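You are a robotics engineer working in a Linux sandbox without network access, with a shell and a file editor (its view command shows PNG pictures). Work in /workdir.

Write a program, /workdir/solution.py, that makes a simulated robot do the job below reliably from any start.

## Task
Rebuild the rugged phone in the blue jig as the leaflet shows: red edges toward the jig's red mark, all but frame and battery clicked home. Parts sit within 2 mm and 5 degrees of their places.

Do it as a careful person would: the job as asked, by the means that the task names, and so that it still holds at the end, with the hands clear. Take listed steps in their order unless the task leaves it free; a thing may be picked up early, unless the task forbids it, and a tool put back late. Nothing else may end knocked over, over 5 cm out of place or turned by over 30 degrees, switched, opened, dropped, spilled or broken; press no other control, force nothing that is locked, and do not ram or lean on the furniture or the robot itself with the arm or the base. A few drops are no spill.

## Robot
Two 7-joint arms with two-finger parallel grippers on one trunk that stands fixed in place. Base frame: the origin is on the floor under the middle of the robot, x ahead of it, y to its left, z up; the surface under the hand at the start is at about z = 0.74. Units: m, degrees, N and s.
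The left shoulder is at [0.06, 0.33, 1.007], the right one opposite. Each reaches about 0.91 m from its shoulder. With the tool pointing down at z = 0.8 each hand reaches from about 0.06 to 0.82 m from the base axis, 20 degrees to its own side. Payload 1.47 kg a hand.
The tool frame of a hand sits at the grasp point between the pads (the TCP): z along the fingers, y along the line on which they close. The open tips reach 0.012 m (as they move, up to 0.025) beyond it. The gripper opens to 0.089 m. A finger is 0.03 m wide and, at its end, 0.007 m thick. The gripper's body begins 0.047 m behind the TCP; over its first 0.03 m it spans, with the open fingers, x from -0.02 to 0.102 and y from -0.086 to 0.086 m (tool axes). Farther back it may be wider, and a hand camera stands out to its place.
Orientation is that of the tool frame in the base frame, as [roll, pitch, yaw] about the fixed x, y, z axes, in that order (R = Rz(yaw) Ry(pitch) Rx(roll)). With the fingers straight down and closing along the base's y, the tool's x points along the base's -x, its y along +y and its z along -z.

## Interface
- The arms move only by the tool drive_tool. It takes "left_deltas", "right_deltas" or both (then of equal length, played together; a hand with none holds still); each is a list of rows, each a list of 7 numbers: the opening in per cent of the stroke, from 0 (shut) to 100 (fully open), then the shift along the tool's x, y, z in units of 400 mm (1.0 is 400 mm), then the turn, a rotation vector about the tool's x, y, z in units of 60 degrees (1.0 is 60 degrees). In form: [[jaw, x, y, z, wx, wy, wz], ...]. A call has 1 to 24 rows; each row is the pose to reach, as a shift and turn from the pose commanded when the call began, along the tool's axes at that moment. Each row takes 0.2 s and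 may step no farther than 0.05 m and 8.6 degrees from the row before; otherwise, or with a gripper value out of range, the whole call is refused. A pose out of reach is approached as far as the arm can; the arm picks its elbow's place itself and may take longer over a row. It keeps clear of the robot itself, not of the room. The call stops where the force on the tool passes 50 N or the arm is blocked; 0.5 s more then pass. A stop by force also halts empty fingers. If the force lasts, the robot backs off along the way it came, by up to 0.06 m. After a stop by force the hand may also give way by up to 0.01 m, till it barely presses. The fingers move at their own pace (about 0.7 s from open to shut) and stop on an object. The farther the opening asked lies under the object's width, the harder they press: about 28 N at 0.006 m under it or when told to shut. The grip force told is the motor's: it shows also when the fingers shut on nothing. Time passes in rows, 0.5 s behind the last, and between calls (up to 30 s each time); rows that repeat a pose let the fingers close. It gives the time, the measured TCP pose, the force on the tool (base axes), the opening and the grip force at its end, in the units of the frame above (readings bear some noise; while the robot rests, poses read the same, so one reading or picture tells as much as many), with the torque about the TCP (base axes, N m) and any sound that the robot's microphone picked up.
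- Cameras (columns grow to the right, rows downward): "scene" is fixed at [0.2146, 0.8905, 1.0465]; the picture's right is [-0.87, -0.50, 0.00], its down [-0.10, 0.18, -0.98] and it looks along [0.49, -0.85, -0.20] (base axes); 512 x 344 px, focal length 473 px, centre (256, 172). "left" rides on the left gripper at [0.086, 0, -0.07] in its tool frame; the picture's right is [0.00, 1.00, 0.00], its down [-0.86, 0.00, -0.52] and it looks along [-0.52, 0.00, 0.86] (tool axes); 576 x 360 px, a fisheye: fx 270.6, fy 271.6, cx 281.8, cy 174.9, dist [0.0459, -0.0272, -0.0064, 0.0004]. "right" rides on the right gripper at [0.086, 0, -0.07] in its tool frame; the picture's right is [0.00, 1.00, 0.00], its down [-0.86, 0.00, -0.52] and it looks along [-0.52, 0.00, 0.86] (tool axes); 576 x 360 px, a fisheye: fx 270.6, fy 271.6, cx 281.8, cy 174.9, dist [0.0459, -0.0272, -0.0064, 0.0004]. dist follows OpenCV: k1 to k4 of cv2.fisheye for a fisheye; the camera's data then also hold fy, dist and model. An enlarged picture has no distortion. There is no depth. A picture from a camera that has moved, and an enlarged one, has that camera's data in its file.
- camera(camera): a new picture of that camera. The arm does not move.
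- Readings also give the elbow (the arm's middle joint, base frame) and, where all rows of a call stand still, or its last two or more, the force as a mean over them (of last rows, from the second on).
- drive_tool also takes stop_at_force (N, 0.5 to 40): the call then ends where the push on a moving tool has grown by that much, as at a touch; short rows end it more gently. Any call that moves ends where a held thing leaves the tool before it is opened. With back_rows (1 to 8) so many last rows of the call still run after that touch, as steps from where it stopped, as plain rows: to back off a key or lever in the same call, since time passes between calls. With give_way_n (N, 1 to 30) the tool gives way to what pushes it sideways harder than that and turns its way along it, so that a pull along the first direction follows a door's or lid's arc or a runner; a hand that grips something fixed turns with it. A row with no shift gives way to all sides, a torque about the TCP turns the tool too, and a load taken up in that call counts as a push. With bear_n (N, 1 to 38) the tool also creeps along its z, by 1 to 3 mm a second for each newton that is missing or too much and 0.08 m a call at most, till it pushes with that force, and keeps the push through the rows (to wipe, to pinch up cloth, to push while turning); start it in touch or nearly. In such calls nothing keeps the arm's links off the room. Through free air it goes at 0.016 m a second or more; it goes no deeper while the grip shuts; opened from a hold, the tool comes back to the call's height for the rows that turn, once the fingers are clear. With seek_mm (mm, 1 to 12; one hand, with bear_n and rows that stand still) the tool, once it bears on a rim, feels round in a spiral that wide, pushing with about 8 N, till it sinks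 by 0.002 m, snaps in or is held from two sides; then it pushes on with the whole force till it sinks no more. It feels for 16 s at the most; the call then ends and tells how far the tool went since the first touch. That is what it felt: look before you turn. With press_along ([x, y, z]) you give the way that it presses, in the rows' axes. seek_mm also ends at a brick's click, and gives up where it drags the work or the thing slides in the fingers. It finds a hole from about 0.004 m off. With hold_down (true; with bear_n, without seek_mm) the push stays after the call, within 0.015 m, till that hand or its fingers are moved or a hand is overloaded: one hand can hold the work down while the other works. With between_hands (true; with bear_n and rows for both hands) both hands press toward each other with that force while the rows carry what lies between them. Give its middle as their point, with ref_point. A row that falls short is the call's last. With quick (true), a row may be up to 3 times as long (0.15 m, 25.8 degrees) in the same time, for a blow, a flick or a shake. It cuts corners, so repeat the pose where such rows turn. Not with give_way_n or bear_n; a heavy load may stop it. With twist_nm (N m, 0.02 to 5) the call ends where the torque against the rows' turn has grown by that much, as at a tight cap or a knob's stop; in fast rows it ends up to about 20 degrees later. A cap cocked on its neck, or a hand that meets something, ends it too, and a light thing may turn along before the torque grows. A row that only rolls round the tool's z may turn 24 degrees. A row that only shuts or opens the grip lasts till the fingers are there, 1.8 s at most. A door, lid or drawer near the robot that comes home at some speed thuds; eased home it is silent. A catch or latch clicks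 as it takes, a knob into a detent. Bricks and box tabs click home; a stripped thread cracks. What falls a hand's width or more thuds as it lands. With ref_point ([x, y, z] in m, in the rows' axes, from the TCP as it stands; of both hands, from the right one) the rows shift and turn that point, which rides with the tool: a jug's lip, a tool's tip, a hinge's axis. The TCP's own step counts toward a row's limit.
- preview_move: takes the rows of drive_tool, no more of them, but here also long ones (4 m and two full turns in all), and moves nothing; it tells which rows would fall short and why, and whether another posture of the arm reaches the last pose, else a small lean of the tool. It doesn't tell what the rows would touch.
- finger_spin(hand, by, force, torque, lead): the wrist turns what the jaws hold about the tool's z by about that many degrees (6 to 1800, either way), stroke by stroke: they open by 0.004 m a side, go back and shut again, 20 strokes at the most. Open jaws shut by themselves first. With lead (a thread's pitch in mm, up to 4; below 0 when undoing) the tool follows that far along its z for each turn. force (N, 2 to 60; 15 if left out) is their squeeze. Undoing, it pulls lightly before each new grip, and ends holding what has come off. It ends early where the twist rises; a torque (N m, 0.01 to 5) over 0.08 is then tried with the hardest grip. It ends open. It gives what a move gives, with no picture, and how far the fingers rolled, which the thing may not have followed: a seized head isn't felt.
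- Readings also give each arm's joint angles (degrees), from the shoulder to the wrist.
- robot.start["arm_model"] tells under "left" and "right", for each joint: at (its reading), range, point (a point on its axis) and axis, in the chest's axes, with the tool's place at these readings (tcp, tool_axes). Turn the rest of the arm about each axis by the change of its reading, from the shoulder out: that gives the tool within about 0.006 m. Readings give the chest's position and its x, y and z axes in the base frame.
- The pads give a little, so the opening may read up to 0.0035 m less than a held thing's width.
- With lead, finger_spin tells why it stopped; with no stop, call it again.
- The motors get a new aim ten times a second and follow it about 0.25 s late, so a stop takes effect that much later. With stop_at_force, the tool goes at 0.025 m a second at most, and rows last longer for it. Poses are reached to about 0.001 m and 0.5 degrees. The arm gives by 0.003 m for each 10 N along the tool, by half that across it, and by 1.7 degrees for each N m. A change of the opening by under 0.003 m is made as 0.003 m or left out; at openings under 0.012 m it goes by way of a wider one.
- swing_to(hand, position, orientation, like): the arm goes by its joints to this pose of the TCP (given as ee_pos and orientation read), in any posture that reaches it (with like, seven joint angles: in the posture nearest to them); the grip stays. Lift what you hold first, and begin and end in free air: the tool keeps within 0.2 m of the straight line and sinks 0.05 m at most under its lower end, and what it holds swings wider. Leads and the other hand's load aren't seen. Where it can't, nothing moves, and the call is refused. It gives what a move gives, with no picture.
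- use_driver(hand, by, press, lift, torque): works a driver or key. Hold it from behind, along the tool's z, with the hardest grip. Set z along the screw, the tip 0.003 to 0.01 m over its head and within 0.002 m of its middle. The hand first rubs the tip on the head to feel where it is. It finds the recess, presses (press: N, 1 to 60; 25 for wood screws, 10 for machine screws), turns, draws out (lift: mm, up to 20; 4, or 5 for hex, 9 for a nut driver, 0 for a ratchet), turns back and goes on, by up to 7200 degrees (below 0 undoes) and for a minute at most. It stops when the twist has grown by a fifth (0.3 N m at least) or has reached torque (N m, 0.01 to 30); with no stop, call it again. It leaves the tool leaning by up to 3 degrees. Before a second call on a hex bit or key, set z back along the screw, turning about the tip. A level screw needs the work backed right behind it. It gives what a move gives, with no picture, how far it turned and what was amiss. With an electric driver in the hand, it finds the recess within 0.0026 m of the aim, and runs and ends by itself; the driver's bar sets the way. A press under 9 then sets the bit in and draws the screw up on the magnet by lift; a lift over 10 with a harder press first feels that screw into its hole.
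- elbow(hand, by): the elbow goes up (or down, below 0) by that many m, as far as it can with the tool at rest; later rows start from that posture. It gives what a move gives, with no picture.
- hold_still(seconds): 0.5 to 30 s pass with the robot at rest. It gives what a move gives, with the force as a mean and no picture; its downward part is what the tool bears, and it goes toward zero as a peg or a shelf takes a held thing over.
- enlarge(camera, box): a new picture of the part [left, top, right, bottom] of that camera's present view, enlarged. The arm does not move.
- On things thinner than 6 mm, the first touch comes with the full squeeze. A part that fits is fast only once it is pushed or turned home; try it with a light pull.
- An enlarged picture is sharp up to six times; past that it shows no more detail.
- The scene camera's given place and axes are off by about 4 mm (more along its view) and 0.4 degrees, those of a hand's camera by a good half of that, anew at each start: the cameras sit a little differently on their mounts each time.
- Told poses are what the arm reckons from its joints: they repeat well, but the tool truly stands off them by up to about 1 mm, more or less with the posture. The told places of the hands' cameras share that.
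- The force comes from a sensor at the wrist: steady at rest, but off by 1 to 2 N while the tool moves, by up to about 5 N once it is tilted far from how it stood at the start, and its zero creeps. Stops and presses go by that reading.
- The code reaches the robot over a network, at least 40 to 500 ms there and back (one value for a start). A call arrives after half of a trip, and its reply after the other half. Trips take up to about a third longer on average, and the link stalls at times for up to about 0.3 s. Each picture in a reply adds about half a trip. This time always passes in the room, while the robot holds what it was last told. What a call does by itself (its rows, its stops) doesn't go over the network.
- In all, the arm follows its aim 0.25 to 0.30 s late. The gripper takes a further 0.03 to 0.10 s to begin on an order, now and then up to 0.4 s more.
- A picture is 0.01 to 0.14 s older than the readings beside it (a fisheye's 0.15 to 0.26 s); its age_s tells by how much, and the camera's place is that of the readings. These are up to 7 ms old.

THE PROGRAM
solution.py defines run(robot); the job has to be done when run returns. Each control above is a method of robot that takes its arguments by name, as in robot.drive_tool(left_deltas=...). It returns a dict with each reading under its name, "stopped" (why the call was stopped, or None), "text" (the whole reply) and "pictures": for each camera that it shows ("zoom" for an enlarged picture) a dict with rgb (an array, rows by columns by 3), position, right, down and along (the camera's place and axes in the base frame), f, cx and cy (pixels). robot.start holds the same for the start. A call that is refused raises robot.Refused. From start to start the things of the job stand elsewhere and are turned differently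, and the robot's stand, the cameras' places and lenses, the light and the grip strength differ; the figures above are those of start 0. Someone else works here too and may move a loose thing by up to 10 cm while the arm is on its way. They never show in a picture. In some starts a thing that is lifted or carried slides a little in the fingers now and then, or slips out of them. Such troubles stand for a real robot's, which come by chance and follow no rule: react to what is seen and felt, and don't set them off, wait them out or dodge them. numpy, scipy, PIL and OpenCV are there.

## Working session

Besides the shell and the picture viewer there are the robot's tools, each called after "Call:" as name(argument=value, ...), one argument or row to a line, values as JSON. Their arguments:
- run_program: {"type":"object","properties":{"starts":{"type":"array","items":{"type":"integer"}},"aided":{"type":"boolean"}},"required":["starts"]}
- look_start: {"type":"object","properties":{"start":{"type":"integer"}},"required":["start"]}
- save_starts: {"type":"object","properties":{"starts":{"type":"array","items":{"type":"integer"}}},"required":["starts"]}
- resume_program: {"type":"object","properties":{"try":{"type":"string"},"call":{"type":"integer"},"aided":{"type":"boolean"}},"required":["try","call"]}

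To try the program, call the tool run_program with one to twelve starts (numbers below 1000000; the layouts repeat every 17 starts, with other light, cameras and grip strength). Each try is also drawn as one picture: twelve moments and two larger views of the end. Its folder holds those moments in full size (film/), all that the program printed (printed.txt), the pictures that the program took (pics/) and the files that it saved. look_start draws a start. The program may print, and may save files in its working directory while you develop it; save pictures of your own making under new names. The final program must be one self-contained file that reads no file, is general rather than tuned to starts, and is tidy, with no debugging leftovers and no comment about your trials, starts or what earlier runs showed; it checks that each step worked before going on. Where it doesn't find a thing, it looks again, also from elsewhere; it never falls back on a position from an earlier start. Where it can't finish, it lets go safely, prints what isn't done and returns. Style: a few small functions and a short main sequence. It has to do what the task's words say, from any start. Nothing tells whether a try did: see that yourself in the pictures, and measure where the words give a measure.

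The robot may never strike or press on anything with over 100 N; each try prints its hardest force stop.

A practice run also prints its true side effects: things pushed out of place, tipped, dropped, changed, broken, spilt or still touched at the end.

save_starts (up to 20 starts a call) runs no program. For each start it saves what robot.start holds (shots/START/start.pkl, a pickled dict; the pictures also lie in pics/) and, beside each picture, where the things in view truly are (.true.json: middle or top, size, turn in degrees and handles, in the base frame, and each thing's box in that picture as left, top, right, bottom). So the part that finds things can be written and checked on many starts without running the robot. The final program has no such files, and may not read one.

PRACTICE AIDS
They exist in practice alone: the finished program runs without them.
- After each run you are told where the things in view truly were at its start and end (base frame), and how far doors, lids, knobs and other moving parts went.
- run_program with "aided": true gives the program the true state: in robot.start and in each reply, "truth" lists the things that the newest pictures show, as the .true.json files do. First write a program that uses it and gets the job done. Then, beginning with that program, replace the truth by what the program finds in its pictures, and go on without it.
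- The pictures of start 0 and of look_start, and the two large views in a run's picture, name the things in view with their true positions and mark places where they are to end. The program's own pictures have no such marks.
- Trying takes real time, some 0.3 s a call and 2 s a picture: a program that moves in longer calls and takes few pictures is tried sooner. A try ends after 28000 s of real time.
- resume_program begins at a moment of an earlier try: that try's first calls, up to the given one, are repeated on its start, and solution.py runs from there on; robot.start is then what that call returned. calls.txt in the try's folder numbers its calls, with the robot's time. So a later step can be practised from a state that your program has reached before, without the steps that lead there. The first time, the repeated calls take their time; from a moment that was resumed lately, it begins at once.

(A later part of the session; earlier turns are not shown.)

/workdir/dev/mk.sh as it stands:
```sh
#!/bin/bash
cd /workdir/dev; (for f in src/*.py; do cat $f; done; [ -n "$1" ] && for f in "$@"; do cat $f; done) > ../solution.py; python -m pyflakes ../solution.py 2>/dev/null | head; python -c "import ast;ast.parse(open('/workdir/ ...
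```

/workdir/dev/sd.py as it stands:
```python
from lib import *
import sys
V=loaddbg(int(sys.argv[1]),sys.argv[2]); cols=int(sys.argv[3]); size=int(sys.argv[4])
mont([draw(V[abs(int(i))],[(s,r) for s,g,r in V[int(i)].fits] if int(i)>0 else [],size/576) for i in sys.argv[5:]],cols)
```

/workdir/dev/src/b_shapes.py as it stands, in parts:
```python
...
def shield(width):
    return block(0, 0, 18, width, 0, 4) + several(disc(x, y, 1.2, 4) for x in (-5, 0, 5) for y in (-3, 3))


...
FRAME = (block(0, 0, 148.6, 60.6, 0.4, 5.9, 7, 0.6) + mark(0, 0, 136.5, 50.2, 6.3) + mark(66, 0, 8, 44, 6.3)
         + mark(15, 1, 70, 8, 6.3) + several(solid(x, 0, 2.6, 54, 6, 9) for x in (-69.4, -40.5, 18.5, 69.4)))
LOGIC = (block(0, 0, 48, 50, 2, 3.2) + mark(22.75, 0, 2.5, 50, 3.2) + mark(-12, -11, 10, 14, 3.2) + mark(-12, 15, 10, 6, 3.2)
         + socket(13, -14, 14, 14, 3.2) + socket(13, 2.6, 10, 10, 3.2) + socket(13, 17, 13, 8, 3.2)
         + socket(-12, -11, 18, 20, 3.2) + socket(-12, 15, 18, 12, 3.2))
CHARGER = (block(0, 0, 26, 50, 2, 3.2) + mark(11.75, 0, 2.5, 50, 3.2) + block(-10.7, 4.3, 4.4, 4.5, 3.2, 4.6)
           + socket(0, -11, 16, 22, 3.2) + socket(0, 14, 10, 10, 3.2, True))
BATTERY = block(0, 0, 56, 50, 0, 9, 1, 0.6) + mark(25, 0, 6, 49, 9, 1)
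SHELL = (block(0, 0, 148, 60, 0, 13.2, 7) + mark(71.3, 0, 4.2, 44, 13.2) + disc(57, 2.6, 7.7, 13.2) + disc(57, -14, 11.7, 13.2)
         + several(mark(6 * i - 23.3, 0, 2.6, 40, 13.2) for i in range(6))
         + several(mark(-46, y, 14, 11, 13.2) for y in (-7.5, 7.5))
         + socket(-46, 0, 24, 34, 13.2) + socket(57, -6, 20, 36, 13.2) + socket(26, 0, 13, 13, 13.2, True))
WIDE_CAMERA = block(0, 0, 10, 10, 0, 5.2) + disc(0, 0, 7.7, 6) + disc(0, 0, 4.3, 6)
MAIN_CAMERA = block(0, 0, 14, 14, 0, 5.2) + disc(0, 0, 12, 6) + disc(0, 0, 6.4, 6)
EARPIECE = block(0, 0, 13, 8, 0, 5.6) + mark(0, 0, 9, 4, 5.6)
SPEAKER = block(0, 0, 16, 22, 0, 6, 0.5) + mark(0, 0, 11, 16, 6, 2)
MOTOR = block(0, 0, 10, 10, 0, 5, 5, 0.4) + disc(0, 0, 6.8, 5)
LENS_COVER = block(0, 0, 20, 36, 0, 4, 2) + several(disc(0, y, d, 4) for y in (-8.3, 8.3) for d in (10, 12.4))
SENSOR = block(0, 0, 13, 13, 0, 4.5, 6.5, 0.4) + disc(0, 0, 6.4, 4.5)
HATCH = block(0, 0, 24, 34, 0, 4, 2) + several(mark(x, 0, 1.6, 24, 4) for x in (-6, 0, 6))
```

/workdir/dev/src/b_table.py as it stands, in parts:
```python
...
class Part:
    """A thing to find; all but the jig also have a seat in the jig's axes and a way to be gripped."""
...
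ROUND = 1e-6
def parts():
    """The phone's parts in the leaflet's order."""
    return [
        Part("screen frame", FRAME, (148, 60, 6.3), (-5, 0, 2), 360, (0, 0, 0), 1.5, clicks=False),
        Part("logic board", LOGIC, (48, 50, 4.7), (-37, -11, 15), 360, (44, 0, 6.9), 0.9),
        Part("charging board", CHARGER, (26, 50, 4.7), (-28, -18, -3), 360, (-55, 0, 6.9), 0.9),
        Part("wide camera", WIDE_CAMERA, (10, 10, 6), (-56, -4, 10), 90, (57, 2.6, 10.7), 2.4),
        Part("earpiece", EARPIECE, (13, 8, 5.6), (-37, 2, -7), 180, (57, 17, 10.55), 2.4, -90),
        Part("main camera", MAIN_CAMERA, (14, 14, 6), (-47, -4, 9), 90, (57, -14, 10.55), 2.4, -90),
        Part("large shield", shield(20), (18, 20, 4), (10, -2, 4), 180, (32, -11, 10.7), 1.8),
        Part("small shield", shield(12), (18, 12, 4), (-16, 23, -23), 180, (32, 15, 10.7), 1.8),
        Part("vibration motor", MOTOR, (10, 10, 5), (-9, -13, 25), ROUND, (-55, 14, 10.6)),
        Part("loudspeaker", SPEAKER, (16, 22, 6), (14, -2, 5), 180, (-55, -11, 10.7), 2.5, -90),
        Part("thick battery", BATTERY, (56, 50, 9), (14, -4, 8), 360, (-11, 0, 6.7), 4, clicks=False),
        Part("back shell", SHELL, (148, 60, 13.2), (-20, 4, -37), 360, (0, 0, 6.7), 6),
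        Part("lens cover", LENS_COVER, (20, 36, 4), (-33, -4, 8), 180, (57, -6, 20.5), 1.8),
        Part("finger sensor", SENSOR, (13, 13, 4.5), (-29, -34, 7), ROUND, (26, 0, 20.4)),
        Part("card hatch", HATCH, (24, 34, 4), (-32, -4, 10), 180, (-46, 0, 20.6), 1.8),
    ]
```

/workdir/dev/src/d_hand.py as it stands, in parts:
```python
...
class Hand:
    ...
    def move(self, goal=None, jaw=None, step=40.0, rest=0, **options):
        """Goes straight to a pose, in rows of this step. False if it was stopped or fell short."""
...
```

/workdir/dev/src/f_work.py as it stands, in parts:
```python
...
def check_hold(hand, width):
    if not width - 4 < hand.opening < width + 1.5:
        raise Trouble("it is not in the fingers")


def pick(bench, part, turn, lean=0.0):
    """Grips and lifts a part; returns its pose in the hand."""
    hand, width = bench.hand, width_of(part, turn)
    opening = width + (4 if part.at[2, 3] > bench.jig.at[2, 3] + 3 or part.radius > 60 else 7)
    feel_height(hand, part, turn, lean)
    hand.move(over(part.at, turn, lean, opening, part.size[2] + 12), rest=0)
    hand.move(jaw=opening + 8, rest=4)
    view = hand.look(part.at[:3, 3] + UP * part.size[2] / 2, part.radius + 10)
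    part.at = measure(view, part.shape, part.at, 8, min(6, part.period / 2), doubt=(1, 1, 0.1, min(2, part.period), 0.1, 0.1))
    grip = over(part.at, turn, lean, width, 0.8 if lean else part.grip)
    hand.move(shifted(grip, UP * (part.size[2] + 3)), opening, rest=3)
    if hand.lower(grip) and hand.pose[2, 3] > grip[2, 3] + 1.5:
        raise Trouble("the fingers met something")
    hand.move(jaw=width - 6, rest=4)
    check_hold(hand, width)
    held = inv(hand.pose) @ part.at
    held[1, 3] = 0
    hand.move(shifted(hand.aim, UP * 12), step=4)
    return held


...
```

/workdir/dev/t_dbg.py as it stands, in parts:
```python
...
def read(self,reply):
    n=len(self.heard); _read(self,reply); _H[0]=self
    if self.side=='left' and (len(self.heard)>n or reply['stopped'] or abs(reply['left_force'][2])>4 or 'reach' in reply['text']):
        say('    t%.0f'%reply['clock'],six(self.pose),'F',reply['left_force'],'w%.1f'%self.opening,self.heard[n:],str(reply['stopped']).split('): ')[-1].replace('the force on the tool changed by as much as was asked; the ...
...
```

Call:
resume_program(
  try="runs/020_start4",
  call=1,
)

```text
start 4: the program ran to its end; ended at 243 s after 122 calls; force stops 0; side effects: none; picture: runs/023_start4/film.png
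truly, at the start (base frame, m): screen frame middle [0.644, 0.23, 0.744], turned -94.0 degrees; thick battery middle [0.682, 0.026, 0.755], turned -94.0 degrees; logic board middle [0.508, 0.038, 0.753], turned -94.0 degrees; charging board middle [0.593, 0.032, 0.753], turned -94.0 degrees; main camera middle [0.439, 0.416, 0.754], turned -91.0 degrees; wide camera middle [0.438, 0.364, 0.754], turned -91.0 degrees; earpiece middle [0.495, 0.415, 0.754], turned -91.0 degrees; large shield middle [0.494, 0.363, 0.753], turned -91.0 degrees; small shield middle [0.551, 0.414, 0.753], turned -91.0 degrees; loudspeaker middle [0.55, 0.362, 0.754], turned -91.0 degrees; vibration motor middle [0.607, 0.413, 0.754], turned -91.0 degrees; back shell middle [0.737, 0.209, 0.747], turned -86.0 degrees; lens cover middle [0.606, 0.361, 0.753], turned -91.0 degrees; finger sensor middle [0.663, 0.412, 0.753], turned -91.0 degrees; card hatch middle [0.662, 0.36, 0.753], turned -91.0 degrees; screw pot middle [0.506, 0.497, 0.752], turned -90.0 degrees
truly, at the end (base frame, m): screen frame middle [0.644, 0.23, 0.744], turned -94.0 degrees; thick battery middle [0.681, 0.026, 0.755], turned -94.0 degrees; logic board middle [0.506, 0.037, 0.753], turned -95.0 degrees; charging board middle [0.634, 0.026, 0.754], turned -97.0 degrees; main camera middle [0.44, 0.416, 0.754], turned -91.0 degrees; wide camera middle [0.437, 0.364, 0.754], turned -91.0 degrees; earpiece middle [0.496, 0.415, 0.754], turned -91.0 degrees; large shield middle [0.493, 0.363, 0.753], turned -91.0 degrees; small shield middle [0.552, 0.414, 0.753], turned -91.0 degrees; loudspeaker middle [0.551, 0.362, 0.754], turned -91.0 degrees; vibration motor middle [0.608, 0.413, 0.754], turned -91.0 degrees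; back shell middle [0.737, 0.209, 0.747], turned -86.0 degrees; lens cover middle [0.607, 0.361, 0.753], turned -91.0 degrees; card hatch middle [0.667, 0.36, 0.753], turned -92.0 degrees; top knob middle [0.692, 0.497, 0.75], turned -90.0 degrees; screw pot middle [0.63, 0.497, 0.752], turned -90.0 degrees
```

```bash
cd /workdir; cat runs/023*/dbg.txt
```

```text
logic board z 751.5999999999999
 overlap 4.5 False err [-0.4  -0.2   0.01 -0.2   0.2  -0.1 ] 0.21 w 50.2 16.0 [-0.5, 0.3, 0.0]
 overlap 3.5 False err [ 0.3   0.2   0.11 -0.1   0.2  -0.1 ] -0.39 w 50.2 16.4 [-0.4, 0.2, 0.2]
 overlap 3 False err [-0.6   0.3  -0.39 -0.1   0.2  -0.1 ] -0.19 w 50.2 16.5 [-0.4, 0.1, -0.1]
 overlap 2.5 False err [-0.3  -0.3   0.31 -0.1   0.2  -0.1 ] 2.81 w 44.8 1.4 [-1.0, 0.4, 5.0]
charging board z 751.7999999999998
 overlap 4.5 False err [-0.2   0.    0.11 -0.1   0.1   0.1 ] 0.21 w 44.1 0.1 [0.8, 0.3, 0.1]
large shield z 751.9
 overlap 4.5 False err [-0.3   0.1   0.15 -0.1  -0.1  -0.2 ] 0.15 w 20.1 16.7 [-0.4, 0.0, 0.0]
 overlap 3.5 False err [ 0.   -0.7   0.35 -0.1   0.   -0.2 ] 0.35 w 20.1 16.8 [0.6, 0.4, 2.4]
 overlap 3 False err [ 0.7  -0.1   0.25 -0.1  -0.1   0.1 ] 0.35 w 20.1 16.1 [-0.1, -0.1, 0.3]
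 overlap 2.5 False err [-0.7  -0.4  -0.55 -0.1  -0.1   0.1 ] -0.55 w 20.1 16.9 [0.0, -0.1, 0.1]
 overlap 2 False err [-0.2  -0.5   0.35 -0.1  -0.1   0.2 ] 1.45 w 14.4 0.0 [0.2, -0.4, 2.5]
card hatch z 751.9
 overlap 4.5 False err [-0.2  0.1 -0.5 -0.1 -0.1  0.1] -0.4 w 33.8 16.4 [-0.2, 0.1, 0.2]
 overlap 3.5 False err [ 0.3 -0.4  0.5 -0.1 -0.1  0.1] 0.6 w 33.8 16.8 [-0.1, 0.0, 0.4]
 overlap 3 False err [ 0.1 -0.1 -0.2 -0.1 -0.1  0.1] -0.1 w 33.8 16.7 [-0.3, 0.3, 0.3]
 overlap 2.5 False err [-0.1  0.5  0.  -0.1 -0.1  0.1] 2.5 w 27.0 0.1 [-0.1, -0.1, 0.3]
wide camera z 751.3
 overlap 4.5 False err [-0.6   0.    0.19 -0.1  -0.1   0.  ] 0.19 w 9.9 18.3 [0.1, 0.1, 0.1]
 overlap 3.5 False err [-0.4   0.1  -0.01 -0.1  -0.1   0.1 ] 0.09 w 9.9 18.0 [0.3, 0.2, 0.3]
 overlap 3 False err [-0.3  -0.3   0.19 -0.1  -0.1   0.  ] 0.19 w 9.9 18.2 [0.0, 0.0, 0.3]
 overlap 2.5 False err [ 0.2  -0.2  -0.51 -0.1  -0.1   0.1 ] -0.51 w 9.9 18.9 [0.0, 0.1, 0.2]
 overlap 2 False err [ 0.2  -0.3   0.59 -0.1  -0.1   0.1 ] 1.99 w 0.0 21.8 [-0.6, -0.9, 5.7]
finger sensor z 751.6
 overlap 4.5 False err [-0.2  -0.3  -0.38 -0.2   0.    0.  ] -0.28 w 12.9 16.7 [0.0, -0.2, 0.0]
 overlap 3.5 False err [-0.3   0.1  -0.48 -0.2   0.    0.1 ] -0.28 w 12.9 16.2 [0.1, 0.1, 0.4]
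 overlap 3 False err [-0.6   0.1  -0.08 -0.2   0.    0.1 ] 0.12 w 12.9 16.1 [0.0, -0.1, 0.2]
 overlap 2.5 False err [-0.1   0.    0.42 -0.2   0.    0.  ] 0.52 w 12.9 17.2 [-0.2, 0.1, 0.4]
 overlap 2 False err [ 0.5   0.1  -0.08 -0.2   0.    0.  ] 1.32 w 6.1 0.1 [-0.6, 0.2, 4.1]
```

```bash
cd /workdir/dev; python - <<'E'
s=open('src/b_table.py').read()
a=s.index('    return [\n')
s=s[:a]+'''    return [
        Part("screen frame", FRAME, (148, 60, 6.3), (-5, 0, 2), 360, (0, 0, 0), 1.3, clicks=False),
        Part("logic board", LOGIC, (48, 50, 4.7), (-37, -11, 15), 360, (44, 0, 6.9), -0.7),
        Part("charging board", CHARGER, (26, 50, 4.7), (-28, -18, -3), 360, (-55, 0, 6.9), -0.7),
        Part("wide camera", WIDE_CAMERA, (10, 10, 6), (-56, -4, 10), 90, (57, 2.6, 10.7), 1.2),
        Part("earpiece", EARPIECE, (13, 8, 5.6), (-37, 2, -7), 180, (57, 17, 10.55), 1.4, -90),
        Part("main camera", MAIN_CAMERA, (14, 14, 6), (-47, -4, 9), 90, (57, -14, 10.55), 1.2, -90),
        Part("large shield", shield(20), (18, 20, 4), (10, -2, 4), 180, (32, -11, 10.7), 0.3),
        Part("small shield", shield(12), (18, 12, 4), (-16, 23, -23), 180, (32, 15, 10.7), 0.3),
        Part("vibration motor", MOTOR, (10, 10, 5), (-9, -13, 25), ROUND, (-55, 14, 10.6), 0.9),
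        Part("loudspeaker", SPEAKER, (16, 22, 6), (14, -2, 5), 180, (-55, -11, 10.7), 1.6, -90),
        Part("thick battery", BATTERY, (56, 50, 9), (14, -4, 8), 360, (-11, 0, 6.7), 3.8, clicks=False),
        Part("back shell", SHELL, (148, 60, 13.2), (-20, 4, -37), 360, (0, 0, 6.7), 5),
        Part("lens cover", LENS_COVER, (20, 36, 4), (-33, -4, 8), 180, (57, -6, 20.5), 0.3),
        Part("finger sensor", SENSOR, (13, 13, 4.5), (-29, -34, 7), ROUND, (26, 0, 20.4), 0.6),
        Part("card hatch", HATCH, (24, 34, 4), (-32, -4, 10), 180, (-46, 0, 20.6), 0.3),
    ]

'''
open('src/b_table.py','w').write(s)
s=open('src/f_work.py').read()
s=s.replace("hand.move(jaw=width - 6, rest=4)","hand.move(grip, width - 7, rest=4)")
s=s.replace("    if not width - 4 < hand.opening < width + 1.5:","    if abs(hand.opening - width) > 1.8:")
open('src/f_work.py','w').write(s)
E
./mk.sh t_dbg.py
```

```text
(no output)
```

Call:
run_program(
  starts=[4],
)

```text
start 4: the program ran to its end; ended at 425 s after 211 calls; force stops 0; side effects: none; picture: runs/024_start4/film.png
truly, at the start (base frame, m): screen frame middle [0.644, 0.23, 0.744], turned -94.0 degrees; thick battery middle [0.682, 0.026, 0.755], turned -94.0 degrees; logic board middle [0.508, 0.038, 0.753], turned -94.0 degrees; charging board middle [0.593, 0.032, 0.753], turned -94.0 degrees; main camera middle [0.439, 0.416, 0.754], turned -91.0 degrees; wide camera middle [0.438, 0.364, 0.754], turned -91.0 degrees; earpiece middle [0.495, 0.415, 0.754], turned -91.0 degrees; large shield middle [0.494, 0.363, 0.753], turned -91.0 degrees; small shield middle [0.551, 0.414, 0.753], turned -91.0 degrees; loudspeaker middle [0.55, 0.362, 0.754], turned -91.0 degrees; vibration motor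 middle [0.607, 0.413, 0.754], turned -91.0 degrees; back shell middle [0.737, 0.209, 0.747], turned -86.0 degrees; lens cover middle [0.606, 0.361, 0.753], turned -91.0 degrees; finger sensor middle [0.663, 0.412, 0.753], turned -91.0 degrees; card hatch middle [0.662, 0.36, 0.753], turned -91.0 degrees; screw pot middle [0.506, 0.497, 0.752], turned -90.0 degrees
truly, at the end (base frame, m): screen frame middle [0.525, 0.21, 0.756], turned -90.0 degrees; thick battery middle [0.682, 0.026, 0.755], turned -94.0 degrees; logic board middle [0.525, 0.254, 0.761], turned -90.0 degrees; charging board middle [0.525, 0.155, 0.761], turned -90.0 degrees; main camera middle [0.439, 0.416, 0.754], turned -91.0 degrees; wide camera middle [0.523, 0.267, 0.766], turned -89.0 degrees; earpiece middle [0.495, 0.415, 0.754], turned -91.0 degrees; large shield middle [0.494, 0.363, 0.753], turned -91.0 degrees; small shield middle [0.551, 0.414, 0.753], turned -91.0 degrees; loudspeaker middle [0.55, 0.362, 0.754], turned -91.0 degrees; vibration motor middle [0.607, 0.413, 0.754], turned -91.0 degrees; back shell middle [0.737, 0.209, 0.747], turned -86.0 degrees; lens cover middle [0.606, 0.361, 0.753], turned -91.0 degrees; finger sensor middle [0.663, 0.412, 0.753], turned -91.0 degrees; card hatch middle [0.662, 0.36, 0.753], turned -91.0 degrees; long parts board middle [0.551, 0.388, 0.745], turned -91.0 degrees
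wide camera: it is not seen where it should be
wide camera: its top was not felt
wide camera: its top was not felt
wide camera: its top was not felt
wide camera: its top was not felt
Stopped: the wide camera could not be fitted. Not fitted: wide camera, earpiece, main camera, large shield, small shield, vibration motor, loudspeaker, thick battery, back shell, lens cover, finger sensor, card hatch.
```

```bash
cd /workdir/dev; sed -n '/install logic/,$p' ../runs/024_start4/dbg.txt | grep -v "feel_h\| pick" | head -90 | cut -c1-130
```

```text
== install logic board t162 J [ 44.  20. -30. 126.  16.  38.  93.]
  rec all 0.52 [507.  37. 751.  86.] | 0.23 [484.  40. 751.  86.] | 0.21 [528.  37. 751.   0.] | 0.15 [517. 126. 751.  -4.]
  rec #27 0.64 [507.  37. 751.  85.]
    t181 [507.3  37.3 780.5  85.4   0.2  -0.1] F [-0.1, -0.1, 0.4] w0.0 [] touch
  z 751.70
  #28 measure [507.77  37.46 751.8   85.82  -0.04   0.02] d [ 0.3  -0.67  0.1   0.59] 0.73 0.89
  held [  0.06   0.   -22.5   -0.08  -0.24   0.22] w50.2
 place logic board t192 J [ 54.  29. -22. 113.  15.  41. 109.]
  #29 measure [524.77 253.39 771.09  89.8   -0.13   0.23] d [-0.15  0.09  0.18 -0.02] 0.67 0.79
  #29 measure [525.17 209.19 752.3   90.03  -0.01   0.01] d [-0.1  -0.51  0.1   0.16] 0.73 0.67
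  miss 0.52 [ 0.19  0.38 11.89 -0.23 -0.12  0.22]
  #30 measure [525.05 253.21 763.19  89.75  -0.14   0.28] d [-0.23 -0.19  0.19 -0.07] 0.66 0.74
  #30 measure [525.5  209.01 752.26  90.04  -0.01   0.  ] d [-0.29 -0.84  0.07  0.17] 0.78 0.71
  miss 0.59 [ 0.2   0.42  4.03 -0.28 -0.13  0.28]
    t210 [525.9 253.5 783.   90.4   0.2   0.2] F [-0.1, 0.2, 0.1] w50.2 [] touch
    t215 [525.4 253.5 782.4  90.4   0.2   0.1] F [-0.3, 0.1, 0.2] w50.2 [] touch
 press logic board t219 J [ 38.  18. -29. 127.  14.  37.  90.]
  #31 measure [525.31 254.21 760.31  90.19   0.17  -0.07] d [ 1.2   0.16 -0.05  0.16] 0.74 0.85
  #31 measure [525.01 209.35 752.24  90.04  -0.02   0.01] d [ 0.05 -0.35  0.04  0.17] 0.79 0.77
  miss 0.98 [ 0.86 -0.33  1.18  0.16  0.18 -0.08]
    t225 [525.1 253.9 788.6  90.2   0.1   0. ] F [0.0, 0.4, 1.1] w0.0 [] touch
    t227 [525.2 253.8 788.6  90.2   0.1   0.1] F [-0.3, 0.4, 1.2] w0.0 [] touch
    t230 [525.6 253.5 788.6  90.2  -0.   -0.3] F [0.0, 0.3, 1.4] w0.0 [] touch
    t233 [525.7 253.3 787.4  90.2  -0.   -0.2] F [0.2, 0.3, 2.8] w0.0 ['heard: snap'] touch
  HOME
  #32 measure [525.33 253.34 759.15  89.89   0.05  -0.14] d [ 0.04 -0.57  0.05  0.03] 0.76 0.82
  #32 measure [525.23 209.01 752.27  90.01   0.01   0.02] d [-0.29 -0.57  0.07  0.15] 0.84 0.79
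  miss 0.40 [ 0.33 -0.11 -0.03 -0.12  0.04 -0.16]

== install charging board t237 J [ 38.  17. -29. 128.  14.  38.  90.]
  rec all 0.59 [592.  32. 751.  86.] | 0.30 [615.  30. 751. -94.] | 0.16 [602.  17. 751. 172.] | 0.13 [575.  34. 751.  86.]
  rec #33 0.63 [593.  32. 751.  85.]
    t258 [593.3  31.7 780.5  85.    0.1   0. ] F [-0.1, 0.1, 0.7] w0.0 [] touch
  z 751.70
  #34 measure [592.8   31.51 751.7   85.87  -0.01  -0.02] d [-0.04 -0.19  0.    0.64] 0.66 0.81
  held [  0.28   0.   -22.7    0.07  -0.01   0.08] w50.2
 place charging board t269 J [ 45.  41. -19.  92.  16.  50. 105.]
  #35 measure [523.95 154.16 770.98  89.63   0.12  -0.07] d [-0.64 -0.05 -0.02 -0.14] 0.63 0.67
  #35 measure [525.55 209.26 752.11  89.88   0.    -0.  ] d [-0.04 -0.89 -0.09  0.01] 0.80 0.83
  miss 1.54 [-0.1   1.48 11.97 -0.24  0.12 -0.07]
  #36 measure [524.91 154.06 763.13  90.13   0.17  -0.09] d [-0.54  0.29  0.03 -0.04] 0.65 0.72
  #36 measure [525.22 209.55 752.11  89.82   0.01   0.  ] d [ 0.25 -0.55 -0.09 -0.04] 0.81 0.82
  miss 0.58 [-0.5   0.13  4.13  0.31  0.16 -0.09]
    t286 [525.5 154.3 783.7  89.6   0.2  -0. ] F [0.3, -0.1, 0.3] w50.2 [] touch
 press charging board t290 J [ 44.  22. -24. 122.  13.  39. 101.]
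  #37 measure [525.15 154.71 760.22  89.65  -0.12  -0.12] d [ 0.16 -0.11  0.02 -0.18] 0.68 0.75
  #37 measure [525.21 209.43 752.13  89.86   0.    -0.  ] d [ 0.13 -0.55 -0.07 -0.01] 0.70 0.65
  miss 0.34 [ 0.28 -0.08  1.19 -0.22 -0.12 -0.11]
    t296 [525.3 155.1 788.6  89.7   0.2   0. ] F [0.2, 0.1, 0.9] w0.0 [] touch
    t298 [525.9 154.4 788.7  89.7   0.2  -0.2] F [-0.2, 0.1, 0.9] w0.0 [] touch
    t300 [525.9 154.2 788.7  89.8  -0.    0.1] F [0.4, 0.5, 1.3] w0.0 [] touch
    t304 [526.1 154.5 787.5  89.8  -0.1  -0.2] F [-0.7, 0.4, 2.2] w0.0 ['heard: snap'] touch
  HOME
  #38 measure [524.97 154.35 759.11  89.84  -0.02   0.03] d [ 0.05 -0.44 -0.   -0.03] 0.69 0.77
  #38 measure [525.23 209.6  752.12  89.64  -0.01   0.01] d [ 0.3  -0.57 -0.08 -0.22] 0.74 0.64
  miss 0.30 [-0.25 -0.08  0.08  0.2  -0.01  0.03]

== install wide camera t308 J [ 44.  21. -24. 122.  13.  39. 101.]
  rec all 0.59 [885. 289. 751.  64.] | 0.54 [877. 293. 751.  55.] | 0.46 [438. 364. 751.  84.] | 0.43 [855. 364. 751.  74.]
  rec #39 0.46 [885. 301. 751.  72.]
  rec #40 0.44 [885. 299. 751.  68.]
  rec #41 0.71 [438. 363. 751.  91.]
    t332 [438.4 363.9 781.5  91.5  -0.2   0.2] F [0.0, -0.2, 0.6] w0.0 [] touch
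  z 751.40
  #42 measure [438.53 362.67 751.4   89.31   0.01   0.  ] d [-0.78 -0.55 -0.   -2.09] 0.60 0.52
  held [ -0.13   0.   -26.4   -0.19   0.21  -0.2 ] w9.9
 place wide camera t343 J [  7.   3. -12. 147.   2.  30.  83.]
  #43 measure FAILED 0.34 0.29
!! wide camera: it is not seen where it should be
  rec #44 0.45 [527. 266. 791.  92.]
!! wide camera: its top was not felt
  rec #45 0.46 [528. 266. 791.  87.]
!! wide camera: its top was not felt
  rec #46 0.43 [528. 266. 791.  89.]
!! wide camera: its top was not felt
  rec #47 0.45 [528. 266. 791.  91.]
!! wide camera: its top was not felt
!! Stopped: the wide camera could not be fitted. Not fitted: wide camera, earpiece, main camera, large shield, small shield, vibra
real 308.79980993270874 cpu 21.520020716
```

```bash
cd /workdir/dev; python sd.py 24 4 3 520 -39 -41 42 -43 43 36
```

```text
(no output)
```

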